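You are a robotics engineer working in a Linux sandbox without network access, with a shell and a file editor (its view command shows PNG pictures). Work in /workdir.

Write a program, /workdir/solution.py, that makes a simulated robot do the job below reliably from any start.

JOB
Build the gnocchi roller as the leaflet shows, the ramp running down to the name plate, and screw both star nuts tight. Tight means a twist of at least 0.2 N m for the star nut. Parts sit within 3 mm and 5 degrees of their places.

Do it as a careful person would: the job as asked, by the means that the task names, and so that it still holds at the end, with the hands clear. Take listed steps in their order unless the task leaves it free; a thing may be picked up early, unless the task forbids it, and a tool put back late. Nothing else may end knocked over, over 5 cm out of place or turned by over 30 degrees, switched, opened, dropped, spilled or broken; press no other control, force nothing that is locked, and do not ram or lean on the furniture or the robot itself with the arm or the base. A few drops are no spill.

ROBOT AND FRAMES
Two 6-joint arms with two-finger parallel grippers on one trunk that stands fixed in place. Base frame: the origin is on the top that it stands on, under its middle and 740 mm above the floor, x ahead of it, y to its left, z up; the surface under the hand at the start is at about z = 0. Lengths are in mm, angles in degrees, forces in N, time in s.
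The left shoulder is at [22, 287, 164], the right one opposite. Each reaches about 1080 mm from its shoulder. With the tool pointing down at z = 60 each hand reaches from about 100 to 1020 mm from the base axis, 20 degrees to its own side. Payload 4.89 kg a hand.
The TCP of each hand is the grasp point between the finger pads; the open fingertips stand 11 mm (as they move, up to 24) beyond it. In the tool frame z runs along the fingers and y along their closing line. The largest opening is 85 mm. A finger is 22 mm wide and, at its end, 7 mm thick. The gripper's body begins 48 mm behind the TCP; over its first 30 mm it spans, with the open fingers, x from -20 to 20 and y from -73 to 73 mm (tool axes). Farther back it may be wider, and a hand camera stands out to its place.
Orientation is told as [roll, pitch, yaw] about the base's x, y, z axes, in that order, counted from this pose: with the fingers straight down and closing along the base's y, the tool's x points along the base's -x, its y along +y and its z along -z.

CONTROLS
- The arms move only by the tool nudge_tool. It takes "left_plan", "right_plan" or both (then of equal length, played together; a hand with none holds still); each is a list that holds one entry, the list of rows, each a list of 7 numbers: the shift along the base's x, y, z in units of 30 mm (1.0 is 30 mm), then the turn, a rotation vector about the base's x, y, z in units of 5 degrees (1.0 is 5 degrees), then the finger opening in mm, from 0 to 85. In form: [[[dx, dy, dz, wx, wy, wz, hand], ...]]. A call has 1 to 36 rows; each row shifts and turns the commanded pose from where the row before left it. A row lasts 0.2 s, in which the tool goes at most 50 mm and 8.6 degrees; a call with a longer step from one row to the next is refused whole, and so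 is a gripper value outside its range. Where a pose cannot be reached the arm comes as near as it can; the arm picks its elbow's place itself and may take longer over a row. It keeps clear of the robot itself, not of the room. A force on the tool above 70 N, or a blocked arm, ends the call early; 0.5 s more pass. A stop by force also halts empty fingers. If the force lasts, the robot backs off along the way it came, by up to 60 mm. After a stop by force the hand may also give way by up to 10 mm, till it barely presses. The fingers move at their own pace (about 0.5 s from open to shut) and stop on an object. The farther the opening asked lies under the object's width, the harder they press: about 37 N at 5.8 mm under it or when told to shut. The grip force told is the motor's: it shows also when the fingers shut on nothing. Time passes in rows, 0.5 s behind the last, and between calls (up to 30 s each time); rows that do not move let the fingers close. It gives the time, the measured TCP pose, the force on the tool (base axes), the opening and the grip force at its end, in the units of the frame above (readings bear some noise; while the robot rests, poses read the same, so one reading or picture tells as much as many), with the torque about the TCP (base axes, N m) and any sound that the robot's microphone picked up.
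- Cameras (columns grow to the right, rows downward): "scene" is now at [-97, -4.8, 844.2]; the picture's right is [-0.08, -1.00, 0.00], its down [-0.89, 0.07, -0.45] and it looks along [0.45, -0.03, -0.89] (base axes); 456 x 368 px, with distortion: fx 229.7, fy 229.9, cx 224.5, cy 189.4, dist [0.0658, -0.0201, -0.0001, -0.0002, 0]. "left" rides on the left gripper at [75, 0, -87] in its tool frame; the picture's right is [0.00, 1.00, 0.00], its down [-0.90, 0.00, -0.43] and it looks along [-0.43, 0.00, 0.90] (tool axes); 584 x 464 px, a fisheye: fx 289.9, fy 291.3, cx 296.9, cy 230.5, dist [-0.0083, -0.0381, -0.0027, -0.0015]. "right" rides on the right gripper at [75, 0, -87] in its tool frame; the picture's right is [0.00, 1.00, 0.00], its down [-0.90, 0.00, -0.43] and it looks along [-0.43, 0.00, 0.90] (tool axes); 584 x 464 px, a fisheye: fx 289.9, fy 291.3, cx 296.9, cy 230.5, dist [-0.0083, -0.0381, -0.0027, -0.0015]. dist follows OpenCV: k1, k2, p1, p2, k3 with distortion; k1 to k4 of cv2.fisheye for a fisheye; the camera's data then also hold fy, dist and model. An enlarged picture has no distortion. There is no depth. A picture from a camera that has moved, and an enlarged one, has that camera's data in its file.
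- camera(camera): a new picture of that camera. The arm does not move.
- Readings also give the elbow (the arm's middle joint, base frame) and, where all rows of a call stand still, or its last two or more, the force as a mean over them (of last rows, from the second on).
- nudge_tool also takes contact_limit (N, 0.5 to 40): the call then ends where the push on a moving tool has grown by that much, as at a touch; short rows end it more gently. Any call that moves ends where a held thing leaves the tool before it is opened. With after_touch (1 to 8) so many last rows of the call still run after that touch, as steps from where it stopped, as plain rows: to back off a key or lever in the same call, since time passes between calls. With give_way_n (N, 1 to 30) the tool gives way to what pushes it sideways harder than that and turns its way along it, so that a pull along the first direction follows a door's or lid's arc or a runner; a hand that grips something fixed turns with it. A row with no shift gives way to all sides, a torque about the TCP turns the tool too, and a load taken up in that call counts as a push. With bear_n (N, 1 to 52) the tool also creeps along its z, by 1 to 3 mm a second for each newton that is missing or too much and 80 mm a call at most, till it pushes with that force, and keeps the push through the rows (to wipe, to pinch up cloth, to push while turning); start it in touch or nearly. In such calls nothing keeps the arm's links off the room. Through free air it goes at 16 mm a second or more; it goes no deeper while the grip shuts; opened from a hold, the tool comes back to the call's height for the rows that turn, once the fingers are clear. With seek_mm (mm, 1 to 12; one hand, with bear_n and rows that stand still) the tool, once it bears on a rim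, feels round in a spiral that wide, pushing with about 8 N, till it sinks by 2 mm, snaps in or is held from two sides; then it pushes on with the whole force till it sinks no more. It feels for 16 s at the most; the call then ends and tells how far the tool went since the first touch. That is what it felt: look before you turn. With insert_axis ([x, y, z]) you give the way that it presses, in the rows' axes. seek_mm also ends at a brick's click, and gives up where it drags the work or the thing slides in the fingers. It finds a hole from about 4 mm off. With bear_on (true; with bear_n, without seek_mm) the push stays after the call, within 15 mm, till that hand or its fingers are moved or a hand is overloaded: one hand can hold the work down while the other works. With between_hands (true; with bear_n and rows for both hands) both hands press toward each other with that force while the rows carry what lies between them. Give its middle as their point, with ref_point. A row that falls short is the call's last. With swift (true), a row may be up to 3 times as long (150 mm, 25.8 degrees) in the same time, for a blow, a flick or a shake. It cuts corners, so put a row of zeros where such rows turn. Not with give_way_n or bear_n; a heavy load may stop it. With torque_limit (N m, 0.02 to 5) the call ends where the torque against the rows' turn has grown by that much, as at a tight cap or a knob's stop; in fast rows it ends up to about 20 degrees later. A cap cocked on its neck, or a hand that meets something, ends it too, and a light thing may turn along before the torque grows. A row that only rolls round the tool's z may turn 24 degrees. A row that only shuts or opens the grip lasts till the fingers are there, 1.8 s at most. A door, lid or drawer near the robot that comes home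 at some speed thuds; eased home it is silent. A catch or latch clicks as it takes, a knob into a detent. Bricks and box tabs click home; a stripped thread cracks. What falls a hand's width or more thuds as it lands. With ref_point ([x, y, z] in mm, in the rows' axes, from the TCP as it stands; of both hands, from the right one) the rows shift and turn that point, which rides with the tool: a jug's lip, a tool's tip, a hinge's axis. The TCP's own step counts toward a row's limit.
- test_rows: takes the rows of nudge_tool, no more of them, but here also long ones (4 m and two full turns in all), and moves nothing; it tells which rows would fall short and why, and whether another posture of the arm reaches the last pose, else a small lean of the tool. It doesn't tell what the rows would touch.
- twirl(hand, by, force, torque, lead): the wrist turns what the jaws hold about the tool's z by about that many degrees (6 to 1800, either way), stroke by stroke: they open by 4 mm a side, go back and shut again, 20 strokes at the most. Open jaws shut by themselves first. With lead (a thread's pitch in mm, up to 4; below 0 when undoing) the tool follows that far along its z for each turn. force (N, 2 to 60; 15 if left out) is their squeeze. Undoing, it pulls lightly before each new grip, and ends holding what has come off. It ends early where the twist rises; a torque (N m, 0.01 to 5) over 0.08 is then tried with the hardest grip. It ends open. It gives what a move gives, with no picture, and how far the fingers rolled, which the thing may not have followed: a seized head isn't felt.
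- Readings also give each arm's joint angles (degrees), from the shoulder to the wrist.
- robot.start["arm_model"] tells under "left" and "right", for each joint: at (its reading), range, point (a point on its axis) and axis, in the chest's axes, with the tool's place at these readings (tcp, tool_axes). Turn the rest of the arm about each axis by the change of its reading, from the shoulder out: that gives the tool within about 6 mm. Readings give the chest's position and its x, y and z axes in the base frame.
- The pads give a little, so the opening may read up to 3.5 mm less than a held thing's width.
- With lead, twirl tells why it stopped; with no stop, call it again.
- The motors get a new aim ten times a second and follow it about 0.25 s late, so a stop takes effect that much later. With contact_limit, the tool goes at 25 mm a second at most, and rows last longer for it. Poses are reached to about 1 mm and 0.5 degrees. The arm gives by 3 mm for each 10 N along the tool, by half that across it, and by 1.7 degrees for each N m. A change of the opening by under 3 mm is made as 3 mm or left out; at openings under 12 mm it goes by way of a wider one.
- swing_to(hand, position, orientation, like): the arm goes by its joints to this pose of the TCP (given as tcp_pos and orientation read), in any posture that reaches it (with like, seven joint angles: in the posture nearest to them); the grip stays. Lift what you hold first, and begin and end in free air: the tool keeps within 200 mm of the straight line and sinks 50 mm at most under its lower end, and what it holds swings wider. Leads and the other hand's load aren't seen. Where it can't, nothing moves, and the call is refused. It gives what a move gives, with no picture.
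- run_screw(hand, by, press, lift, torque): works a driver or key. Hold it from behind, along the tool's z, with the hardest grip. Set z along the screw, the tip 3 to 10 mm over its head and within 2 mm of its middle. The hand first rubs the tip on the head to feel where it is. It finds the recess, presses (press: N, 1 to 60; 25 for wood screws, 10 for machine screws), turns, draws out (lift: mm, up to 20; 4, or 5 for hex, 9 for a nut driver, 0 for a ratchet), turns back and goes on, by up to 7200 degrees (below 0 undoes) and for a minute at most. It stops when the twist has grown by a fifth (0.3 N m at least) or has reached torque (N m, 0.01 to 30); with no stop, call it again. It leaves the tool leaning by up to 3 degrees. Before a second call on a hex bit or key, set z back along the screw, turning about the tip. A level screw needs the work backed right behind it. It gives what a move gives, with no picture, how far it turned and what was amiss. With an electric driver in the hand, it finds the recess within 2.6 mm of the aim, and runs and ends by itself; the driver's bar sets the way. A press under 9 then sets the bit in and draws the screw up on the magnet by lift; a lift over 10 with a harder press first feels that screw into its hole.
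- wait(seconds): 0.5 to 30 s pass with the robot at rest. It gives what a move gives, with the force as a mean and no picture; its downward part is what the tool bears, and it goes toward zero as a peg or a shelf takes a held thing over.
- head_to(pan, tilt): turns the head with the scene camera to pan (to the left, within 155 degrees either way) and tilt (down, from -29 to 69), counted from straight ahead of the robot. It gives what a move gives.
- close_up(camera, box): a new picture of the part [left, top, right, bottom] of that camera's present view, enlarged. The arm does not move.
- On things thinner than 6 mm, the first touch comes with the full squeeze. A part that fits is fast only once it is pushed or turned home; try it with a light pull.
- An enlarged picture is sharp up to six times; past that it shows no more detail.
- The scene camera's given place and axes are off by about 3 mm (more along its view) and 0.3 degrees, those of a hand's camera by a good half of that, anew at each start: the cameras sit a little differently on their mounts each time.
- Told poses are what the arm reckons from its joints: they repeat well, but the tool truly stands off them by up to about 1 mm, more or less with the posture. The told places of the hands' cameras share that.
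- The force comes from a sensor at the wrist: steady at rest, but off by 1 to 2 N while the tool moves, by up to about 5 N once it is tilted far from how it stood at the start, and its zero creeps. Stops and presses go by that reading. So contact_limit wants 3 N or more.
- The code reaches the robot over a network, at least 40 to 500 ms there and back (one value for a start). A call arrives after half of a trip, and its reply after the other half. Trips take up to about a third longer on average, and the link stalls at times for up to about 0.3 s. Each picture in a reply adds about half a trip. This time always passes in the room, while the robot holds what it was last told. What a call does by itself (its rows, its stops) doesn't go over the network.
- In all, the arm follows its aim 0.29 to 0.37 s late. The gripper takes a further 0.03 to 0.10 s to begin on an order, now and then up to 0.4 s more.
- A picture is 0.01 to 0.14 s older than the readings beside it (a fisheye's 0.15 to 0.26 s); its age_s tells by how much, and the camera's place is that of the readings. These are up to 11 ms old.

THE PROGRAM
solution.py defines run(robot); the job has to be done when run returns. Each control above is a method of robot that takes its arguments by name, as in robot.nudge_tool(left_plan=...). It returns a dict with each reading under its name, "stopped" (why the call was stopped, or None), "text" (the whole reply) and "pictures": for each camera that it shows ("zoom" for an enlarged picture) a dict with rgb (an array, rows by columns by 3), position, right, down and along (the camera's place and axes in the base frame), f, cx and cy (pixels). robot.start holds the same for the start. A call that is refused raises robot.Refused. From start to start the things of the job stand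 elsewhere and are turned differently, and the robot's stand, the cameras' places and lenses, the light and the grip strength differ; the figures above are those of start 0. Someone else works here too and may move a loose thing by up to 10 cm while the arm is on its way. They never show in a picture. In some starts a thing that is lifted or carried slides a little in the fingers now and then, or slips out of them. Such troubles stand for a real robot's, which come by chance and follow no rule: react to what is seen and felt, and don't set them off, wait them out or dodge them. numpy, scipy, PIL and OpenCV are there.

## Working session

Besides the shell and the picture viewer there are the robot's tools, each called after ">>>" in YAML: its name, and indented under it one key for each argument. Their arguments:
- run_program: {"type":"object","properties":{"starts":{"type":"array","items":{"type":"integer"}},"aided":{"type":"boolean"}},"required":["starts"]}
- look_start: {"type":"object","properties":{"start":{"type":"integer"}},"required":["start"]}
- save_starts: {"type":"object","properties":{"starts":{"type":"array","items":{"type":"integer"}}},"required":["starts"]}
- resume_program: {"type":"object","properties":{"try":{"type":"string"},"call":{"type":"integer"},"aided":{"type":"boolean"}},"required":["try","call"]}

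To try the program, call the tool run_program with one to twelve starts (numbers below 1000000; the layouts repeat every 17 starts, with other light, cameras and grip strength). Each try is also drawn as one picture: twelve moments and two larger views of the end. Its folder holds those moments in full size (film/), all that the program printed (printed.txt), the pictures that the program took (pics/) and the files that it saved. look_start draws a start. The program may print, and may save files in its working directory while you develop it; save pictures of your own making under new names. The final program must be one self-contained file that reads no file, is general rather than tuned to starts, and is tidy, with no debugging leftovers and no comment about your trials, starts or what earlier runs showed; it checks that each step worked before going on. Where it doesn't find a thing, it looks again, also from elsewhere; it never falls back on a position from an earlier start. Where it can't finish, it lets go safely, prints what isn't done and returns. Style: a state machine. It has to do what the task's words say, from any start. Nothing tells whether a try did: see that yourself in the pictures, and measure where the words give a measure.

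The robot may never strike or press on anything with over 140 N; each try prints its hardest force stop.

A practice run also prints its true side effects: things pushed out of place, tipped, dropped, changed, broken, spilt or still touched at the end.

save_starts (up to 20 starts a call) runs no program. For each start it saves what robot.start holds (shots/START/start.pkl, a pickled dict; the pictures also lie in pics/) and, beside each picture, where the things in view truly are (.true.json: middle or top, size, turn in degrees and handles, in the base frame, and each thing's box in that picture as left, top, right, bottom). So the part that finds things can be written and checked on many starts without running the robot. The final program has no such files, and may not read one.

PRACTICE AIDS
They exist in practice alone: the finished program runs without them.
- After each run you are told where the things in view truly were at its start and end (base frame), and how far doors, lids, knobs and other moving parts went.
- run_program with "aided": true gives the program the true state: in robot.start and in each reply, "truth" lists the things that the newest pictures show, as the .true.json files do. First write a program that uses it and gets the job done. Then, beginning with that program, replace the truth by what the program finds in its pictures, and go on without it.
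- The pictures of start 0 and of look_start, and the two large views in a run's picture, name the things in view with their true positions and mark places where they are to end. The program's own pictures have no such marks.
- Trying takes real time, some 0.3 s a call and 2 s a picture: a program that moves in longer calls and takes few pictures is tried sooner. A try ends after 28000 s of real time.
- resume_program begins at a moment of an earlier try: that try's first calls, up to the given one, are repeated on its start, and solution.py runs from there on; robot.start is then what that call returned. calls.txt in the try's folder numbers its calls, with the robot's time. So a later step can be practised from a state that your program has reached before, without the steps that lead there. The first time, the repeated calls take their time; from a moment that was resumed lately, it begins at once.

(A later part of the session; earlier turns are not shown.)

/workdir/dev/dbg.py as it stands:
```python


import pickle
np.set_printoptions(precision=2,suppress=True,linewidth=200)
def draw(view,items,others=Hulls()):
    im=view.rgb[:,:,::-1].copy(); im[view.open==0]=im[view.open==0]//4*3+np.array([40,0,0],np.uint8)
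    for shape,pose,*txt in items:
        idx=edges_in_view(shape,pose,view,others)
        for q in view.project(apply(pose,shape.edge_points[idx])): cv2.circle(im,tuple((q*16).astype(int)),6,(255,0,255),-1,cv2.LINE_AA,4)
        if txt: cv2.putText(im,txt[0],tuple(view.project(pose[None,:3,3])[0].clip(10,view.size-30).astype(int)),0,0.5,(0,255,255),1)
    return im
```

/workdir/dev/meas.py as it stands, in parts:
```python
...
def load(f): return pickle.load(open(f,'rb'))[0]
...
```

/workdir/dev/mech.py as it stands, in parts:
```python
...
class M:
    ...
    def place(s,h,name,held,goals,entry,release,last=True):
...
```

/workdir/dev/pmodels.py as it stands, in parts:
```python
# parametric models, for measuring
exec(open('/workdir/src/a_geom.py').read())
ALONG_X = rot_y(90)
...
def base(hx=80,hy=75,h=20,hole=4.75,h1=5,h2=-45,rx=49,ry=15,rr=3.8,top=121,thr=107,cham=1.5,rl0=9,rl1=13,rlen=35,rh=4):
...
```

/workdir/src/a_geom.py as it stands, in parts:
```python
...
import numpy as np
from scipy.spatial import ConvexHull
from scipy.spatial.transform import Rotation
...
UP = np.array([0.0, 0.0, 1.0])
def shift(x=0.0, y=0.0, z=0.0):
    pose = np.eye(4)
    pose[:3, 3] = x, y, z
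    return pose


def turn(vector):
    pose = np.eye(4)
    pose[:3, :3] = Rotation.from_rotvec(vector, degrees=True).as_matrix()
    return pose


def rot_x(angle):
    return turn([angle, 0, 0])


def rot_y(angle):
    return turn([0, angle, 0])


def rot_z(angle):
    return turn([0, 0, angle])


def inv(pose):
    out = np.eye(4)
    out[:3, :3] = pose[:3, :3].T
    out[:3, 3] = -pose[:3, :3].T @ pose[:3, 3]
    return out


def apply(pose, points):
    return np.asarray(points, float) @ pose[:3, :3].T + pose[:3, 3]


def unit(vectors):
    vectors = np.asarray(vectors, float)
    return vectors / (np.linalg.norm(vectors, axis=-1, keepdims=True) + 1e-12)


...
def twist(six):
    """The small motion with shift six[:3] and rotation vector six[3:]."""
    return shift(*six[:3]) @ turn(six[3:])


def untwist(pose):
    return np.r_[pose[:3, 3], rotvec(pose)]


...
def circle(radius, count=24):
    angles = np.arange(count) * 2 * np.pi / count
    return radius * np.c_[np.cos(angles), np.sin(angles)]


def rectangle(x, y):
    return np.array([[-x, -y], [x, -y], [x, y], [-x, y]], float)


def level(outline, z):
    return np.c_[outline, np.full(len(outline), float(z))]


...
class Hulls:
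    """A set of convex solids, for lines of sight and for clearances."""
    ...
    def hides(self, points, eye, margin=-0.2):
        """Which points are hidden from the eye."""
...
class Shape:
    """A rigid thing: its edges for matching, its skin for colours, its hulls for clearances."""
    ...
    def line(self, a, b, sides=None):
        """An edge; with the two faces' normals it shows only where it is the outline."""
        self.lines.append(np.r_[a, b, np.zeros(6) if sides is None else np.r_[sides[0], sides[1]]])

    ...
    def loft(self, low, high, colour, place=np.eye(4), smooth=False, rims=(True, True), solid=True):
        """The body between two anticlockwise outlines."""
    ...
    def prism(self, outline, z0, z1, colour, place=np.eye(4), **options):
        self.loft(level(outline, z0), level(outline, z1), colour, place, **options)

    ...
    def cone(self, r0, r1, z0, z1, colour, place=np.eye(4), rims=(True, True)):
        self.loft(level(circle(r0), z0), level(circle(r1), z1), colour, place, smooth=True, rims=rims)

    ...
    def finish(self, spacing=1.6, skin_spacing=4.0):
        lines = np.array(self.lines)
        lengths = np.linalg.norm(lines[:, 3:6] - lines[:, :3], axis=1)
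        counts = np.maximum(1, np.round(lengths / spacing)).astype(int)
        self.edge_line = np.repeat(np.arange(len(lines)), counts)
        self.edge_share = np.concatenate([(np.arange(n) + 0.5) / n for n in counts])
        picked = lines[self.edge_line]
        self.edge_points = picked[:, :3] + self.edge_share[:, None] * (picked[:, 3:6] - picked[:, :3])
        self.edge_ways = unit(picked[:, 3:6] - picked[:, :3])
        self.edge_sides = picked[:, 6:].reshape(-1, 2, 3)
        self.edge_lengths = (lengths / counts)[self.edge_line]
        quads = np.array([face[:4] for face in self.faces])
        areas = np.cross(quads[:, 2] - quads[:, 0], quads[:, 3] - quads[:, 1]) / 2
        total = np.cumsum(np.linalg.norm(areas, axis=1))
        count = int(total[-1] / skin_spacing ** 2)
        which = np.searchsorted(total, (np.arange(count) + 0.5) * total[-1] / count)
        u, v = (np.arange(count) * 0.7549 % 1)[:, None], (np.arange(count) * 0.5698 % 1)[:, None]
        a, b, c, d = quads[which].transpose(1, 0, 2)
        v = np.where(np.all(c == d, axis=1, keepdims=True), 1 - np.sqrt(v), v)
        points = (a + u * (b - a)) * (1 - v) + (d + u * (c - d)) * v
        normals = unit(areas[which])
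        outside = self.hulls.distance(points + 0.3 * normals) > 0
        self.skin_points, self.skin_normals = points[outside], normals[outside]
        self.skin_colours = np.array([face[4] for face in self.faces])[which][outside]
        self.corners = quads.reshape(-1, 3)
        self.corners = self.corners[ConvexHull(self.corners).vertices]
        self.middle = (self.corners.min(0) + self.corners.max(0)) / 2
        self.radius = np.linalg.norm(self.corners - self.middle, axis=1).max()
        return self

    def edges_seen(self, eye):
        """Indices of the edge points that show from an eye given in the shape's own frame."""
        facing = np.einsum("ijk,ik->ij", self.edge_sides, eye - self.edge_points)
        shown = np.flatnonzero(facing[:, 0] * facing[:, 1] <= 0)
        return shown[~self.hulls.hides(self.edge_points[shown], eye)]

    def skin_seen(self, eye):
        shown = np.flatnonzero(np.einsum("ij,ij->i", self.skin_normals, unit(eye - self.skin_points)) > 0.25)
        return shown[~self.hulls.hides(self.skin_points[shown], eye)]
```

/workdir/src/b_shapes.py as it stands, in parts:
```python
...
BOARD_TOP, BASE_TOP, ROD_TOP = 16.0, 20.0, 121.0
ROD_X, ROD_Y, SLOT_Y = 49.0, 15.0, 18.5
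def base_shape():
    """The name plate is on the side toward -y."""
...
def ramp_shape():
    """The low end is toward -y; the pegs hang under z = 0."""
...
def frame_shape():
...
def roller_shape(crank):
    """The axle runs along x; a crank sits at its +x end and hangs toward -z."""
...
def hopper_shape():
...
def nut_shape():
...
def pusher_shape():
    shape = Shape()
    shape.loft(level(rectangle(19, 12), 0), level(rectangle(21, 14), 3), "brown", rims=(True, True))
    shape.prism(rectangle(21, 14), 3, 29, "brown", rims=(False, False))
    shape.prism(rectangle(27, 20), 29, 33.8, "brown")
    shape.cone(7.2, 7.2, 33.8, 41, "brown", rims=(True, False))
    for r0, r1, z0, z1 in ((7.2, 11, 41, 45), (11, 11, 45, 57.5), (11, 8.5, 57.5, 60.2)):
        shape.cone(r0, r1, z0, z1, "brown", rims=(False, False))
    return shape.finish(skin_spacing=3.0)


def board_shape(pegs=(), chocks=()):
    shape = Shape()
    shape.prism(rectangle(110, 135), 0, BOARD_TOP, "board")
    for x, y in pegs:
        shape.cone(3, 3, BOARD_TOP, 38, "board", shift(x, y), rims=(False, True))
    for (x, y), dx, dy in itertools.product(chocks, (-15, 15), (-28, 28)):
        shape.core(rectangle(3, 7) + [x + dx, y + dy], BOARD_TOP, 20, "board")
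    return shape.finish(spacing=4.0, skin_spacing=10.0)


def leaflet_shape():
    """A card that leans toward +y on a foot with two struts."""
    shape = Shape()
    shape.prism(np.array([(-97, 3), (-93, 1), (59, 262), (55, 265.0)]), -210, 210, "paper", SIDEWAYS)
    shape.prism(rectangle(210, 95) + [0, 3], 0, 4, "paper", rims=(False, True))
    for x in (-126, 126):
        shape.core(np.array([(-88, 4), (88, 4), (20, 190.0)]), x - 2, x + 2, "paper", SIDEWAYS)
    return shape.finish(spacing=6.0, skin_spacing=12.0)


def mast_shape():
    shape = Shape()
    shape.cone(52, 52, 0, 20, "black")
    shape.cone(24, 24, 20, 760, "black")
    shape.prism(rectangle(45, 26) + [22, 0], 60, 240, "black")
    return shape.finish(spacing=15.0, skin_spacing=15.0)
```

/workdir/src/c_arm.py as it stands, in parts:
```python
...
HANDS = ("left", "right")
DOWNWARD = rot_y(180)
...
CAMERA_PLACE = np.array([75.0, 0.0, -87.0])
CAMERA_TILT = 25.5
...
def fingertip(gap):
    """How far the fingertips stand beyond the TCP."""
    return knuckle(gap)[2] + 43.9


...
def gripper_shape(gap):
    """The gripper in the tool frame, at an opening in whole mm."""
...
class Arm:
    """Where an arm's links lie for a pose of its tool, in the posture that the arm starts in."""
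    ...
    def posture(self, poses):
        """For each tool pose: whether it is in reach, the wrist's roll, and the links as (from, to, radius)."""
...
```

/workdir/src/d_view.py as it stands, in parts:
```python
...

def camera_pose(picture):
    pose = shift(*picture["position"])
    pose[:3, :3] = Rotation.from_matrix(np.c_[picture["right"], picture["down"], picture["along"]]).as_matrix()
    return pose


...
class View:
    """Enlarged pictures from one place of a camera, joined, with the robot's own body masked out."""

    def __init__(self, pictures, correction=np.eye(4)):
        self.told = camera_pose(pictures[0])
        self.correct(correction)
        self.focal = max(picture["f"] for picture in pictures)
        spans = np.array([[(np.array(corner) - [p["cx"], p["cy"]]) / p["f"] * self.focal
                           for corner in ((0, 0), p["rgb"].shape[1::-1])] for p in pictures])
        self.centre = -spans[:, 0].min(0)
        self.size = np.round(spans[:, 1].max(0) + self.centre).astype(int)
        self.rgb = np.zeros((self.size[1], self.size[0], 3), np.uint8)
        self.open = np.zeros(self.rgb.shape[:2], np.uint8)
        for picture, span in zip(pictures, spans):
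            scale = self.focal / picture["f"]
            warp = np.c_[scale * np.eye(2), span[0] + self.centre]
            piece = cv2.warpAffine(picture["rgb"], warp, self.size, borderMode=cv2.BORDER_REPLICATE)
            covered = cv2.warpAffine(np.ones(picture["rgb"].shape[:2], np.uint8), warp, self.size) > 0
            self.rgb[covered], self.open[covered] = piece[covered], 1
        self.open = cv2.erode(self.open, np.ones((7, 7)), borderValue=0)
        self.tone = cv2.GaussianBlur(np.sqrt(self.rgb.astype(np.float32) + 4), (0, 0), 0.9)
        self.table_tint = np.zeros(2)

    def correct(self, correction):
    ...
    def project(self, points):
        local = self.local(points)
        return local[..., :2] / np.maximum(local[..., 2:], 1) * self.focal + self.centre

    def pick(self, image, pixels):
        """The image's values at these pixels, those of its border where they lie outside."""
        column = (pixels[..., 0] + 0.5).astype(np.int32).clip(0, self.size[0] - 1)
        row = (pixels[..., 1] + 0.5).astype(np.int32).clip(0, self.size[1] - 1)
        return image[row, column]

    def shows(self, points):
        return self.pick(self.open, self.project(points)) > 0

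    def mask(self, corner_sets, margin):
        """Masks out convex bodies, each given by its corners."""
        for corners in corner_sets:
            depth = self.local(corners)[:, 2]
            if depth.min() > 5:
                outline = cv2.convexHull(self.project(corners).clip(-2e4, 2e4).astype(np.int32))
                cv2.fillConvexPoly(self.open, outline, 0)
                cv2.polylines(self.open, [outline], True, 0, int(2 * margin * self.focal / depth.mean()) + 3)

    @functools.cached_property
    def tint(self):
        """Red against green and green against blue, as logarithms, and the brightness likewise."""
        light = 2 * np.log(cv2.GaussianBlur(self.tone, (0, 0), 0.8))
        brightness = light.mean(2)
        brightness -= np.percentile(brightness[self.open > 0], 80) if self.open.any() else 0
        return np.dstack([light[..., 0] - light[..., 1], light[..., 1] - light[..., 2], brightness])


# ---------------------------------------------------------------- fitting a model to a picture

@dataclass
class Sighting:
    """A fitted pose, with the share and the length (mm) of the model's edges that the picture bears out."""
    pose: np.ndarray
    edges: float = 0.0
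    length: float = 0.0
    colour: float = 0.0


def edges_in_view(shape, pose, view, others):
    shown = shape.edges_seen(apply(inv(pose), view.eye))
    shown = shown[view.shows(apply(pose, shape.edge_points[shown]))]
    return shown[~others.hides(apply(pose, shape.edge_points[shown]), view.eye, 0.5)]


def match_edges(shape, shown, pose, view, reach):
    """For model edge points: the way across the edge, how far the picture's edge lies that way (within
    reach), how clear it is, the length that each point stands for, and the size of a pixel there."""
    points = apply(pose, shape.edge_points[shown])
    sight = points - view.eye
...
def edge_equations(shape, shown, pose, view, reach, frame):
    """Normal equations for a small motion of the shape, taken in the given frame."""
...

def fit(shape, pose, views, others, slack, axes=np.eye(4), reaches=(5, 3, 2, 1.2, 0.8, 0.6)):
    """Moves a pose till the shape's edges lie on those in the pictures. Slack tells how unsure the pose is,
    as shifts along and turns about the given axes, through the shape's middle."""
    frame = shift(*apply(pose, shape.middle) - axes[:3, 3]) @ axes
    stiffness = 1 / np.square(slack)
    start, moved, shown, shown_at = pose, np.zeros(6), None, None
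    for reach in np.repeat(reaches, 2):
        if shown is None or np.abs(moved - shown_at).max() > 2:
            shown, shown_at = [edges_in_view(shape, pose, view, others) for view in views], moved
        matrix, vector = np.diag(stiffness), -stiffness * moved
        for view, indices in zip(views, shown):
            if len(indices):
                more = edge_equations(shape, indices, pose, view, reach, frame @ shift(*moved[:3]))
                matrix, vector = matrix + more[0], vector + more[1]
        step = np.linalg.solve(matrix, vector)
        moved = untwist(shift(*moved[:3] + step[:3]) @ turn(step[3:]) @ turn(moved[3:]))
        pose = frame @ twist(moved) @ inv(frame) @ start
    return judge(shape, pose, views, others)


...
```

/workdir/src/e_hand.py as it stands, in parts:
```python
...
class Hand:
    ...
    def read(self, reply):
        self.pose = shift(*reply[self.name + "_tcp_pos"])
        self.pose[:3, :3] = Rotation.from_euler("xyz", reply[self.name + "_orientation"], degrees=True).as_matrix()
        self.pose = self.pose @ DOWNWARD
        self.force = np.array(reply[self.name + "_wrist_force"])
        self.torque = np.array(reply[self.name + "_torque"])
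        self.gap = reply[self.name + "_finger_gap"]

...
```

View /workdir/view/a.png

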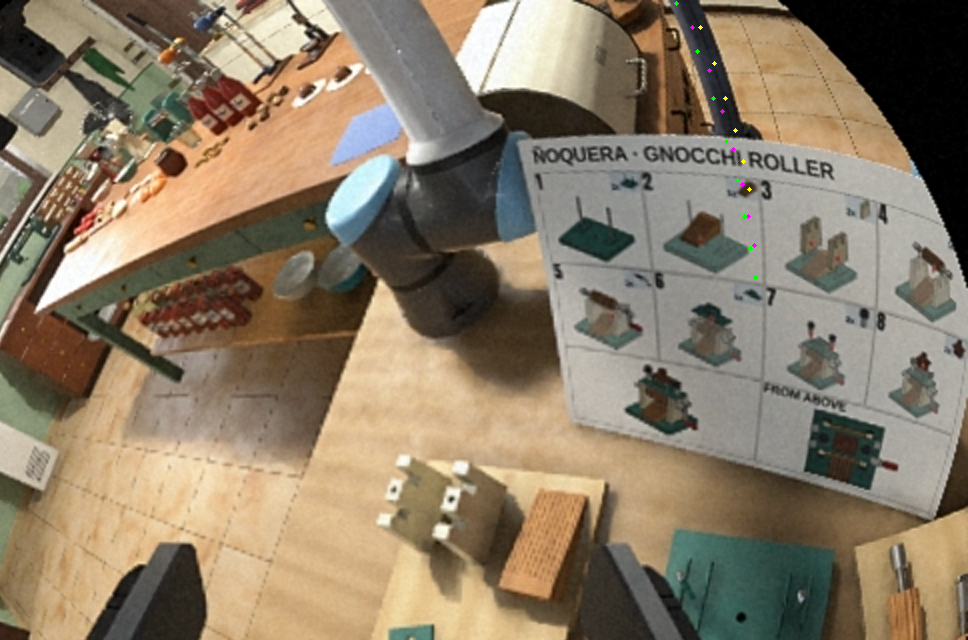

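```bash
cd /workdir && python3 - <<'E'
s=open('src/b_shapes.py').read()
a=s.index('def board_shape'); b=s.index('def leaflet_shape')
s=s[:a]+'''def board_shape():
    shape = Shape()
    shape.prism(rectangle(110, 135), 0, BOARD_TOP, "board")
    return shape.finish(spacing=4.0, skin_spacing=10.0)


def peg_shape():
    shape = Shape()
    shape.cone(3, 3, 0, 22, "board")
    return shape.finish()


'''+s[b:]
a=s.index('def mast_shape')
s=s[:a]+'''def mast_shape():
    shape = Shape()
    shape.cone(52, 52, 0, 20, "black")
    shape.prism(rectangle(45, 26) + [22, 0], 20, 200, "black")
    shape.loft(level(circle(24, 12), 150), level(circle(24, 12) - [140, 0], 760), "black", smooth=True)
    return shape.finish(spacing=15.0, skin_spacing=15.0)
'''
s=s.replace("(7.2, 11, 41, 45), (11, 11, 45, 57.5), (11, 8.5, 57.5, 60.2)","(7.2, 11, 41, 45), (11, 11, 45, 57.5), (11, 8.5, 57.5, 60.2)")
open('src/b_shapes.py','w').write(s)

s=open('src/d_view.py').read()
s=s.replace('''def camera_pose(picture):''','''# Mean and spread of each paint's tint (against the table's) and brightness, as View.tint gives them.
PAINTS = {
    "table": ((0.0, 0.0, -0.35), (0.025, 0.04, 0.45)),
    "board": ((-0.045, -0.005, -0.1), (0.025, 0.04, 0.4)),
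    "cream": ((-0.11, -0.12, 0.0), (0.04, 0.07, 0.45)),
    "paper": ((-0.19, -0.29, -0.05), (0.035, 0.05, 0.4)),
    "wood": ((0.16, 0.17, -0.5), (0.05, 0.09, 0.5)),
    "brown": ((0.22, -0.01, -1.05), (0.08, 0.11, 0.4)),
    "teal": ((-0.7, -0.26, -0.8), (0.17, 0.07, 0.6)),
    "black": ((-0.15, -0.24, -1.2), (0.08, 0.13, 0.3)),
    "red": ((0.8, -0.12, -0.8), (0.2, 0.1, 0.4)),
}
EDGE_BINS = 8


def camera_pose(picture):''')
s=s.replace("def __init__(self, pictures, correction=np.eye(4)):","def __init__(self, pictures, correction, table_tint):")
s=s.replace("        self.table_tint = np.zeros(2)\n","        self.table_tint = table_tint\n        self.edge_cache = {}\n")
s=s.replace('''

# ---------------------------------------------------------------- fitting''','''
    @functools.cached_property
    def paints(self):
        """For each paint, how likely each pixel shows it."""
        tint = self.tint - np.float32([*self.table_tint, 0])
        odds = {name: (1 + np.square((tint - np.float32(mean)) / np.float32(spread)) @ np.float32([1 / 6] * 3)) ** -4.5
                / np.float32(np.prod(spread)) for name, (mean, spread) in PAINTS.items()}
        total = sum(odds.values()) + 0.3
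        paints = {name: value / total for name, value in odds.items()}
        paints["cream"] = paints["cream"] + paints["paper"] * (self.rgb[..., :2].min(2) > 225)
        return paints

    def edge_maps(self, spread):
        """For each direction, how clear an edge lies within so many pixels of each pixel."""
        if not self.edge_cache:
            dx, dy = (cv2.Sobel(self.tone, cv2.CV_32F, *order, scale=1 / 8) for order in ((1, 0), (0, 1)))
            a, b = (dx * dx - dy * dy).sum(2), 2 * (dx * dy).sum(2)
            strength = np.sqrt(np.hypot(a, b))
            clear = np.clip((strength - 0.04 - 2 * np.median(strength)) / 0.25, 0, 1)
            self.edge_cache[0] = np.array([clear * np.clip((a * np.cos(angle) + b * np.sin(angle)) / (
                strength ** 2 + 1e-9) * 4 - 2.4, 0, 1) * 255 for angle in np.float32(
                    np.arange(EDGE_BINS) * 2 * np.pi / EDGE_BINS)], np.uint8)
        if spread not in self.edge_cache:
            size = (2 * spread + 1,) * 2
            self.edge_cache[spread] = np.array([cv2.blur(cv2.dilate(layer, np.ones(size)), size)
                                                for layer in self.edge_cache[0]])
        return self.edge_cache[spread]


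# ---------------------------------------------------------------- fitting''')
s=s.replace('''    """A fitted pose, with the share and the length (mm) of the model's edges that the picture bears out."""
    pose: np.ndarray
    edges: float = 0.0
    length: float = 0.0
    colour: float = 0.0
''','''    """A fitted pose: what share of the model is in view, and what shares of the edges and of the colours
    in view the picture bears out."""
    pose: np.ndarray
    seen: float
    edges: float
    colour: float

    @property
    def merit(self):
        return (0.7 * self.edges + 0.3 * self.colour) * min(1.0, 0.6 + self.seen)
''')
s=s.replace('''def edges_in_view(shape, pose, view, others):
    shown = shape.edges_seen(apply(inv(pose), view.eye))
    shown = shown[view.shows(apply(pose, shape.edge_points[shown]))]
    return shown[~others.hides(apply(pose, shape.edge_points[shown]), view.eye, 0.5)]
''','''def unhidden(points, view, others):
    return view.shows(points) & ~others.hides(points + 1.5 * unit(view.eye - points), view.eye, 0.3)


def edges_in_view(shape, pose, view, others):
    shown = shape.edges_seen(apply(inv(pose), view.eye))
    return shown[unhidden(apply(pose, shape.edge_points[shown]), view, others)]
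''')
a=s.index('def fit(')
s=s[:a]+'''def fit(shape, pose, view, others, slack, axes=np.eye(4), reaches=(5, 3, 2, 1.2, 0.8, 0.6)):
    """Moves a pose till the shape's edges lie on those in the picture. Slack tells how unsure the pose is,
    as shifts along and turns about the given axes, through the shape's middle."""
    frame = shift(*apply(pose, shape.middle) - axes[:3, 3]) @ axes
    stiffness = 1 / np.square(slack)
    start, moved, shown, shown_at = pose, np.zeros(6), None, None
    for reach in np.repeat(reaches, 2):
        if shown is None or np.abs(moved - shown_at).max() > 2:
            shown, shown_at = edges_in_view(shape, pose, view, others), moved
        if len(shown) < 8:
            break
        matrix, vector = edge_equations(shape, shown, pose, view, reach, frame @ shift(*moved[:3]))
        step = np.linalg.solve(matrix + np.diag(stiffness), vector - stiffness * moved)
        moved = untwist(shift(*moved[:3] + step[:3]) @ turn(step[3:]) @ turn(moved[3:]))
        pose = frame @ twist(moved) @ inv(frame) @ start
    return judge(shape, pose, view, others)


def judge(shape, pose, view, others):
    """How well the picture bears out a pose."""
    eye = apply(inv(pose), view.eye)
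    facing = shape.edges_seen(eye)
    shown = facing[unhidden(apply(pose, shape.edge_points[facing]), view, others)]
    if len(shown) < 8:
        return Sighting(pose, 0.0, 0.0, 0.0)
    _, _, offsets, clear, lengths, pixel = match_edges(shape, shown, pose, view, 0.8)
    edges = np.average(clear * np.exp(-(offsets / (0.45 + 0.7 * pixel)) ** 2), weights=lengths + 1e-6)
    skin = shape.skin_seen(eye)
    skin = skin[(shape.skin_colours[skin] != "steel") & unhidden(apply(pose, shape.skin_points[skin]), view, others)]
    colours = paint_at(view, shape.skin_colours[skin], view.project(apply(pose, shape.skin_points[skin])))
    return Sighting(pose, len(shown) / len(facing), edges, colours.mean() if len(skin) else 0.0)


def paint_at(view, colours, pixels):
    """How well these pixels (..., point, 2) show the colours that the points should have."""
    values = np.zeros(pixels.shape[:-1], np.float32)
    for colour in set(colours):
        values[..., colours == colour] = view.pick(view.paints[colour], pixels[..., colours == colour, :])
    return values


def some(indices, count):
    return indices[(np.arange(min(count, len(indices))) * 0.6180339 % 1 * len(indices)).astype(int)]


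def rate_shifts(shape, pose, shifts, view, others, step):
    """A rough merit for each shift of a pose; step is the distance between neighbouring shifts."""
    middle = shift(*np.median(shifts, axis=0)) @ pose
    eye = apply(inv(middle), view.eye)
    edges = some(edges_in_view(shape, middle, view, others), 90)
    skin = shape.skin_seen(eye)
    skin = some(skin[shape.skin_colours[skin] != "steel"], 60)
    skin = skin[unhidden(apply(middle, shape.skin_points[skin]), view, others)]
    if len(edges) < 12 or len(skin) < 6:
        return np.zeros(len(shifts))
    points = apply(middle, shape.edge_points[edges])
    ways = view.project(points + shape.edge_ways[edges] @ pose[:3, :3].T) - view.project(points)
    bins = np.round((np.arctan2(ways[:, 1], ways[:, 0]) / np.pi + 0.5) * EDGE_BINS).astype(int) % EDGE_BINS
    maps = view.edge_maps(int(np.clip(0.5 * step * view.focal / np.linalg.norm(eye - shape.middle), 1, 8)))
    pixels = view.project(apply(pose, shape.edge_points[edges]) + shifts[:, None]).round().astype(np.int32)
    clear = maps[bins, pixels[..., 1].clip(0, view.size[1] - 1), pixels[..., 0].clip(0, view.size[0] - 1)]
    colours = paint_at(view, shape.skin_colours[skin], view.project(apply(pose, shape.skin_points[skin]) + shifts[:, None]))
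    return 0.6 / 255 * np.average(clear, axis=1, weights=np.hypot(*ways.T)) + 0.4 * colours.mean(1)
'''
open('src/d_view.py','w').write(s)

s=open('src/a_geom.py').read()
s=s.replace("from scipy.spatial import ConvexHull","from scipy.spatial import ConvexHull, cKDTree")
s=s.replace('''        self.corners = quads.reshape(-1, 3)''','''        self.points = np.r_[self.skin_points, self.edge_points[~self.edge_sides.any(axis=(1, 2))]]
        self.corners = quads.reshape(-1, 3)''')
s=s.replace('''def level(outline, z):''','''def lattice(half_x, half_y, step):
    """Points (x, y, 0) that cover a rectangle round the origin, row by row."""
    xs, ys = (np.arange(-(half // step), half // step + 1) * step for half in (half_x, half_y))
    return np.stack(np.meshgrid(xs, ys, [0.0], indexing="ij"), -1).reshape(-1, 3)


def level(outline, z):''')
open('src/a_geom.py','w').write(s)
E
cat > src/f_kinds.py <<'E'


# ---------------------------------------------------------------- how things lie, are held and are set in

Grasp = collections.namedtuple("Grasp", "pose point width cost final")


def grasps(point, closing, approach, width, depth, leans, cost=0.0, final=True):
    """Tool poses that pinch a point along `closing`, with the fingertips `depth` beyond it. The tool comes
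    along `approach`, leant about the closing line. Only final grasps are used to set the part in."""
    found = []
    for lean, side in itertools.product(leans, (1, -1)):
        pose = np.eye(4)
        pose[:3, 1] = side * unit(closing)
        pose[:3, 2] = apply(turn(unit(closing) * lean), unit(approach))
        pose[:3, 0] = np.cross(pose[:3, 1], pose[:3, 2])
        pose[:3, 3] = point + pose[:3, 2] * (depth - fingertip(width))
        found.append(Grasp(pose, np.array(point, float), width, cost, final))
    return found


def leans(most, step=15):
    return range(-most, most + 1, step)


def round_grasps(point, width, depth, angles, **options):
    """Grasps from all sides of an upright round piece."""
    return [grasp for angle in range(0, 180, 15) for grasp in grasps(
        point, rot_z(angle)[:3, 0], -UP, width, depth, angles, **options)]


def barrel_grasps(x):
    return [grasp._replace(cost=abs(lean) / 15) for angle in range(0, 360, 10) for lean in (0, -20, 20, -35, 35)
            for grasp in grasps((x, 0, 0), rot_x(angle)[:3, 1], rot_x(angle)[:3, 2], 35.4, 8, [lean])]


@dataclass(eq=False)
class Kind:
    """A sort of thing. Rests are the ways it can lie, in ranks from the handiest on; likenesses are the
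    turns that leave it looking the same; entry is how far it is lowered into its place."""
    name: str
    shape: Shape
    colour: str
    rests: list = field(default_factory=lambda: [[np.eye(4)]])
    likenesses: list = field(default_factory=lambda: [np.eye(4)])
    grasps: list = field(default_factory=list)
    entry: float = 0.0
    sink: float = 0.0

    def apart(self, a, b):
        """How far two poses are apart, as the largest shift of a corner."""
        corners = self.shape.corners
        return min(np.linalg.norm(apply(a @ like, corners) - apply(b, corners), axis=1).max()
                   for like in self.likenesses)

    def rank(self, pose):
        return int(np.argmax([max(pose[2, :3] @ rest[2, :3] for rest in rank) for rank in self.rests]))


X, Y = np.eye(3)[:2]
HALF_TURNS = [np.eye(4), rot_z(180)]
BASE = Kind("base", base_shape(), "teal")
BOARD = Kind("board", board_shape(), "board", likenesses=HALF_TURNS)
LEAFLET = Kind("leaflet", leaflet_shape(), "paper")
PEG = Kind("peg", peg_shape(), "board")
MAST = Kind("mast", mast_shape(), "black")
RAMP = Kind("ramp", ramp_shape(), "wood", entry=12, sink=12,
            rests=[[np.eye(4), rot_y(27), rot_y(-27)], [rot_y(90), rot_y(-90)], [rot_x(163.4)]],
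            grasps=grasps((0, 6, 15), X, -UP, 54, 6, leans(45)))
FRAME = Kind("side frame", frame_shape(), "cream", likenesses=HALF_TURNS, entry=101,
             rests=[[np.eye(4)], [rot_y(90)]],
             grasps=grasps((0, 0, 65), X, -UP, 16, 12, leans(45))
             + grasps((0, 0, 72), Y, -UP, 78.2, -2, (-55, -45, -35, 35, 45, 55), cost=3))
PLAIN_ROLLER = Kind("plain roller", roller_shape(crank=False), "wood", entry=38, grasps=barrel_grasps(0),
                    likenesses=[half @ rot_x(angle) for half in HALF_TURNS for angle in range(0, 360, 10)])
CRANK_ROLLER = Kind("crank roller", roller_shape(crank=True), "wood", entry=38, grasps=barrel_grasps(12),
                    rests=[[rot_x(-78), rot_x(78)]])
HOPPER = Kind("hopper", hopper_shape(), "teal", likenesses=HALF_TURNS, entry=16,
              rests=[[np.eye(4)], [rot_x(108)], [rot_x(180)]],
              grasps=grasps((0, 0, 20), Y, -UP, 36.8, 9, leans(45))
              + grasps((0, 0, 24), X, -UP, 50.8, 4, leans(60), cost=2, final=False))
NUT = Kind("star nut", nut_shape(), "black", likenesses=[rot_z(angle) for angle in range(0, 360, 15)], entry=11,
           rests=[[np.eye(4)], [rot_x(angle) for angle in (79, 90, 104, 118)], [rot_x(180)]],
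           grasps=round_grasps((0, 0, 35), 26.2, 4, [0])
           + round_grasps((0, 0, 35), 26.2, 3, (-55, -45, -35, -20, 20, 35, 45, 55), final=False)
           + round_grasps((0, 0, 12), 15, 3, (-135, 135), cost=1, final=False))
PUSHER = Kind("dough pusher", pusher_shape(), "brown", likenesses=HALF_TURNS, entry=29,
              rests=[[np.eye(4)], [rot_x(77), rot_y(77), rot_x(109), rot_y(121)], [rot_x(180)]],
              grasps=round_grasps((0, 0, 52), 24, 7, leans(60))
              + grasps((0, 0, 14), X, -UP, 42, 3, (-135, 135), cost=1, final=False)
              + grasps((0, 0, 14), Y, -UP, 28, 3, (-135, 135), cost=1, final=False))

Step = collections.namedtuple("Step", "name kind place spins", defaults=[None])

# The leaflet's steps, with each part's place on the base. The crank is on the right, seen from the name plate.
STEPS = [
    Step("ramp", RAMP, shift(0, -20, BASE_TOP)),
    Step("first side frame", FRAME, shift(-ROD_X, ROD_Y, BASE_TOP)),
    Step("second side frame", FRAME, shift(ROD_X, ROD_Y, BASE_TOP)),
    Step("plain roller", PLAIN_ROLLER, shift(0, ROD_Y + SLOT_Y, 85)),
    Step("crank roller", CRANK_ROLLER, shift(0, ROD_Y - SLOT_Y, 85), [rot_x(angle) for angle in leans(50, 10)]),
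    Step("hopper", HOPPER, shift(0, ROD_Y, 105)),
    Step("first star nut", NUT, shift(-ROD_X, ROD_Y, 110)),
    Step("second star nut", NUT, shift(ROD_X, ROD_Y, 110)),
    Step("dough pusher", PUSHER, shift(0, ROD_Y, 110)),
]
E
cat > src/g_world.py <<'E'


# ---------------------------------------------------------------- what stands where

TABLE_MIDDLE, TABLE_REACH = np.array([380.0, 0.0, 0.0]), 620.0
FOUND = 0.5


@dataclass(eq=False)
class Thing:
    """Its pose is None while it is not known to lie anywhere; a mounted thing rides with the base."""
    kind: Kind
    pose: np.ndarray = None
    mounted: bool = False


class Relief:
    """The heights of the broad tops that a thing can lie on."""

    cell = 2.0

    def __init__(self, hulls):
        self.size = int(2 * TABLE_REACH / self.cell)
        self.heights = np.zeros((self.size, self.size), np.float32)
        for corners in sorted((solid.corners for solid in hulls.solids), key=lambda c: c[:, 2].max()):
            if corners[:, 2].max() < 180:
                cv2.fillConvexPoly(self.heights, cv2.convexHull(self.cells(corners)), float(corners[:, 2].max()))
        self.heights = cv2.erode(self.heights, np.ones((5, 5)))

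    def cells(self, points):
        cells = (points[..., :2] - TABLE_MIDDLE[:2] + TABLE_REACH) / self.cell + 0.5
        return cells.astype(np.int32).clip(0, self.size - 1)

    def under(self, points):
        cells = self.cells(points)
        return self.heights[cells[..., 1], cells[..., 0]]


class World:
    def __init__(self):
        self.base, self.leaflet = Thing(BASE), Thing(LEAFLET)
        self.boards = [Thing(BOARD), Thing(BOARD)]
        self.parts = [Thing(step.kind) for step in STEPS]
        self.fixed = [Thing(MAST, np.eye(4))]

    @property
    def movable(self):
        return [self.base, self.leaflet, *self.boards, *self.parts]

    def standing(self, *without):
        return [thing for thing in self.movable + self.fixed if thing.pose is not None and thing not in without]

    def hulls(self, *without):
        return sum((thing.kind.shape.hulls.moved(thing.pose) for thing in self.standing(*without)), Hulls())

    def put(self, thing, pose):
        if thing is self.base and thing.pose is not None:
            for part in self.parts:
                if part.mounted:
                    part.pose = pose @ inv(thing.pose) @ part.pose
        thing.pose = pose

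    def likely_spots(self, thing, view, relief, middle, reach, count):
        """Places where the picture shows the thing's colour and no known thing accounts for it."""
        shape, colour = thing.kind.shape, thing.kind.colour
        coloured = shape.skin_points[shape.skin_colours == colour]
        extent = np.sqrt(np.sort(coloured.var(0))[1:].mean())
        step = float(np.clip(extent / 5, 2.5, 8))
        points = middle * [1, 1, 0] + lattice(reach, reach, step)
        points[:, 2] = relief.under(points) + np.abs(coloured[:, 2]).mean()
        paint = view.pick(view.paints[colour], view.project(points)) * view.shows(points)
        for other in self.standing(thing):
            showing = np.flatnonzero(paint > 0.1)
            lowered = points[showing] + unit(points[showing] - view.eye) * 250 * (other.kind.colour in (colour, "paper"))
            paint[showing] *= ~other.kind.shape.hulls.moved(other.pose).hides(lowered, view.eye, 3.0)
        side = int(np.sqrt(len(points)))
        paint = cv2.GaussianBlur(paint.reshape(side, side), (0, 0), 0.8 * extent / step, borderType=cv2.BORDER_CONSTANT)
        spots = []
        while len(spots) < count and paint.max() > 0.12:
            row, column = np.unravel_index(paint.argmax(), paint.shape)
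            spots.append(points[row * side + column])
            cv2.circle(paint, (int(column), int(row)), int(1.5 * extent / step + 2), 0, -1)
        return spots

    def search(self, thing, view, middle=TABLE_MIDDLE, reach=TABLE_REACH, ranks=2, count=4):
        """The best sighting of a thing within reach of a place, lying in any way of the first ranks."""
        kind, shape = thing.kind, thing.kind.shape
        others = self.hulls(thing)
        relief = Relief(others if thing in self.parts else Hulls())
        key = shape.skin_points[shape.skin_colours == kind.colour].mean(0)
        step = float(np.clip(shape.radius / 18, 2.5, 8))
        spread = 6 + 0.3 * shape.radius
        feet = np.r_[some(shape.corners, 40), some(shape.skin_points, 60)]
        candidates = []
        for spot in self.likely_spots(thing, view, relief, middle, reach, count):
            for rest in itertools.chain(*kind.rests[:ranks]):
                upright = rest[2, 2] > 0.999
                period = 360 / sum(np.allclose(like[2], np.eye(4)[2]) for like in kind.likenesses) if upright else 360
                for yaw in np.arange(0, max(period, 60), np.clip(110 * step / shape.radius, 4, 15)):
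                    pose = rot_z(yaw) @ rest @ shift(*-key)
                    shifts = spot + lattice(spread, spread, step)
                    low = apply(pose, feet)
                    shifts[:, 2] = (relief.under(low + shifts[:, None]) - low[:, 2]).max(1) - kind.sink * upright
                    merits = rate_shifts(shape, pose, shifts, view, others, step)
                    candidates.append((merits.max(), shift(*shifts[merits.argmax()]) @ pose, upright))
        tried, best = [], Sighting(None, 0.0, 0.0, 0.0)
        for _, pose, upright in sorted(candidates, key=lambda c: -c[0])[:80]:
            if len(tried) < 8 and all(kind.apart(pose, other) > 2.5 * step for other in tried):
                tried.append(pose)
                tilt = 0.5 if upright else 6.0
                sighting = fit(shape, pose, view, others, [6, 6, 1.5, tilt, tilt, 8], reaches=(1.5 * step, step, 2, 1.2, 0.8))
                best = max(best, sighting, key=lambda s: s.merit)
        return best
E
cat > dev/common.py <<'E'
import pickle,time,glob,sys,os,json
for f in sorted(glob.glob('/workdir/src/*.py'))+['/workdir/dev/dbg.py']: exec(compile(open(f).read(),f,'exec'))
KIND={'gnocchi roller base':BASE,'ridged ramp':RAMP,'side frame':FRAME,'plain roller':PLAIN_ROLLER,'crank roller':CRANK_ROLLER,'hopper':HOPPER,'dough pusher':PUSHER,'star nut':NUT,'gnocchi roller leaflet':LEAFLET,'side frame board':BOARD,'roller board':BOARD}
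MOUNT=shift(*CAMERA_PLACE)@rot_y(-CAMERA_TILT)@rot_z(90)
def mkview(pics,arms,hand=None):
    v=View(pics,np.eye(4),np.array([0.18,0.33]))
    for h in (HANDS if hand is None else (hand,)):
        T=shift(330,260 if h=='left' else -260,580)@DOWNWARD if hand is None else v.told@inv(MOUNT)
        v.mask([apply(T,s.corners) for s in gripper_shape(85).in_view.solids],1.5 if hand else 8)
        if not hand:
            ball=unit(np.array(list(itertools.product((-1,0,1),repeat=3))))
            v.mask([np.r_[a[0]+ball*rr,b[0]+ball*rr] for a,b,rr in arms[h].posture(T[None])[2]],10)
    return v
def loadviews(d):
    out,am,chest=pickle.load(open(d+'/survey.pkl','rb')); arms={h:Arm(am[h],np.array(chest)) for h in HANDS}
    views=[('scene',mkview([p for tag,p,r in out if tag=='tile'],arms))]
    for i,(tag,p,r) in enumerate(out):
        if tag in('wide','near'):
            h='right' if i<11 else 'left'; views.append((h,mkview([p],arms,h)))
    return views
E
cat > dev/t_find.py <<'E'
exec(open('/workdir/dev/common.py').read())
TR=pickle.load(open('/workdir/dev/truths.pkl','rb')); COL=pickle.load(open('/workdir/dev/col.pkl','rb'))
for d in sorted(TR):
    if len(sys.argv)>1 and d.split('start')[1] not in sys.argv[1:]: continue
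    v=loadviews(d)[0][1]; v.table_tint=np.median([r for dd,vi,c,r in COL if dd==d and vi==0][0]['table'],0)[:2]
    w=World(); line=[]
    order=[w.leaflet,w.base,*w.boards]+[p for k in(CRANK_ROLLER,RAMP,PLAIN_ROLLER,HOPPER,FRAME,PUSHER,NUT) for p in w.parts if p.kind is k]
    for t in order:
        t0=time.time(); s=w.search(t,v,ranks=2 if t.kind in(NUT,PUSHER) else 1)
        if s.pose is None: line.append('%s none'%t.kind.name); continue
        e=min(t.kind.apart(s.pose,p) for n,p in TR[d] if KIND[n] is t.kind)
        line.append('%s%s e%.0f m%.2f(%.1f,%.1f,%.1f) %.0fs'%('!!' if e>12 else '',t.kind.name[:5],e,s.merit,s.seen,s.edges,s.colour,time.time()-t0))
        if s.merit>0.35: t.pose=s.pose
    print(d[-7:],' | '.join(line),flush=True)
    cv2.imwrite('/workdir/view/f%s.png'%d.split('start')[1],draw(v,[(t.kind.shape,t.pose,t.kind.name) for t in w.standing()]))
E
sed -i 's/^        return min(np.linalg.norm(apply(a @ like/        return min(np.linalg.norm(apply(a @ like/' src/f_kinds.py; python3 dev/t_find.py 9 3
```

```text
_start3 leafl e10 m0.83(1.0,0.8,0.8) 2s | base e9 m0.80(1.0,0.7,1.0) 2s | board e9 m0.60(1.0,0.6,0.6) 1s | board e8 m0.52(1.0,0.5,0.5) 1s | crank e10 m0.61(1.0,0.5,0.8) 2s | ramp e6 m0.92(1.0,0.9,1.0) 3s | plain e6 m0.79(1.0,0.7,0.9) 1s | hoppe e7 m0.81(1.0,0.8,0.9) 1s | !!side  e524 m0.57(0.3,0.5,0.9) 1s | !!side  e458 m0.51(0.3,0.5,0.9) 1s | dough e7 m0.79(1.0,0.8,0.8) 5s | !!star  e21 m0.83(1.0,0.8,0.9) 2s | star  e8 m0.82(1.0,0.8,0.8) 2s
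_start9 leafl e10 m0.70(0.7,0.6,0.8) 2s | base e4 m0.83(1.0,0.8,1.0) 2s | board e6 m0.60(1.0,0.7,0.5) 1s | board e8 m0.78(0.8,0.9,0.5) 1s | crank e7 m0.79(1.0,0.8,0.9) 2s | ramp e4 m0.92(1.0,0.9,0.9) 3s | plain e9 m0.79(1.0,0.8,0.9) 1s | hoppe e5 m0.86(0.9,0.8,0.9) 1s | !!side  e688 m0.43(1.0,0.2,0.9) 1s | !!side  e704 m0.41(0.9,0.2,0.9) 1s | dough e5 m0.74(1.0,0.7,0.9) 5s | star  e7 m0.81(0.5,0.8,0.8) 2s | star  e5 m0.73(1.0,0.8,0.6) 2s
```

```bash
cd /workdir && python3 - <<'E'
s=open('dev/t_find.py').read()
s=s.replace("s=w.search(t,v,ranks=2 if t.kind in(NUT,PUSHER) else 1)","s=w.search(t,v,ranks=2 if t.kind in(NUT,PUSHER) else 1) if t.kind is not FRAME else max((w.search(t,v,b.pose[:3,3],170,1) for b in w.boards),key=lambda s:s.merit)")
s=s.replace("e=min(t.kind.apart(s.pose,p) for n,p in TR[d] if KIND[n] is t.kind)","if t is w.base: off=shift(*([p for n,p in TR[d] if KIND[n] is BASE][0]-s.pose)[:3,3])\n        e=min(t.kind.apart((off if t is not w.leaflet else np.eye(4))@s.pose,p) for n,p in TR[d] if KIND[n] is t.kind)")
s=s.replace("'%s%s e%.0f m%.2f(%.1f,%.1f,%.1f) %.0fs'%('!!' if e>12 else '',t.kind.name[:5],e,s.merit,s.seen,s.edges,s.colour,time.time()-t0)","'%s%s e%.0f m%.0f'%('!!' if e>8 else '',t.kind.name[:3],e,s.merit*100)")
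open('dev/t_find.py','w').write(s)
E
time python3 dev/t_find.py
```

```text
_start0 !!lea e13 m72 | bas e1 m78 | boa e4 m83 | boa e3 m58 | cra e5 m79 | ram e1 m92 | pla e2 m82 | hop e3 m87 | sid e2 m72 | !!sid e29 m28 | dou e3 m81 | sta e4 m84 | sta e6 m52
start15 !!lea e11 m74 | bas e2 m73 | !!boa e16 m73 | !!boa e361 m35 | !!cra e23 m60 | !!ram e13 m87 | !!pla e19 m70 | hop e5 m88 | !!sid e352 m36 | !!sid e27 m41 | dou e4 m71 | sta e6 m63 | !!sta e72 m60
start16 lea e6 m78 | bas e2 m79 | boa e5 m70 | !!boa e519 m40 | cra e7 m71 | !!ram e23 m79 | pla e6 m81 | !!hop e26 m67 | side frame none | side frame none | dou e4 m88 | sta e5 m84 | !!sta e33 m51
_start2 lea e7 m71 | bas e0 m75 | boa e6 m73 | boa e2 m62 | cra e4 m77 | ram e5 m87 | pla e6 m74 | hop e5 m75 | sid e6 m86 | sid e5 m78 | dou e2 m70 | sta e2 m83 | sta e6 m78
_start3 !!lea e10 m83 | bas e1 m80 | boa e7 m60 | boa e3 m52 | !!cra e9 m61 | ram e4 m92 | pla e7 m79 | hop e3 m81 | sid e4 m78 | sid e4 m75 | dou e7 m79 | !!sta e17 m83 | sta e6 m82
_start4 lea e6 m78 | bas e0 m76 | boa e4 m69 | !!boa e99 m35 | cra e4 m79 | ram e3 m85 | pla e4 m82 | hop e4 m83 | !!sid e523 m48 | !!sid e11 m42 | dou e3 m84 | sta e2 m85 | !!sta e48 m77
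_start7 lea e7 m84 | bas e0 m78 | boa e1 m73 | !!boa e21 m40 | cra e2 m78 | ram e4 m91 | pla e3 m82 | !!hop e10 m72 | sid e5 m83 | sid e5 m75 | dou e6 m79 | sta e2 m84 | !!sta e15 m69
_start8 lea e4 m80 | bas e1 m73 | boa e3 m72 | !!boa e730 m56 | cra e6 m78 | !!ram e15 m81 | pla e5 m80 | !!hop e17 m76 | !!sid e806 m35 | !!sid e559 m19 | dou e1 m79 | sta e3 m82 | !!sta e457 m75
_start9 !!lea e10 m70 | bas e1 m83 | boa e5 m60 | !!boa e8 m78 | !!cra e8 m79 | ram e4 m92 | !!pla e9 m79 | hop e4 m86 | sid e4 m68 | sid e4 m67 | dou e2 m74 | sta e8 m81 | sta e5 m73
real	4m5.017s
user	4m8.230s
sys	0m0.420s
```

```bash
cd /workdir && python3 - <<'E'
import cv2,numpy as np
ims=[cv2.imread('view/f%s.png'%s) for s in (15,16,4,8)]
ims=[cv2.resize(a,(960,int(960*a.shape[0]/a.shape[1])),interpolation=cv2.INTER_AREA) for a in ims]
h=min(a.shape[0] for a in ims); ims=[a[:h] for a in ims]
cv2.imwrite('view/a.png',np.vstack([np.hstack(ims[:2]),np.hstack(ims[2:])]))
E
```

```text
(no output)
```

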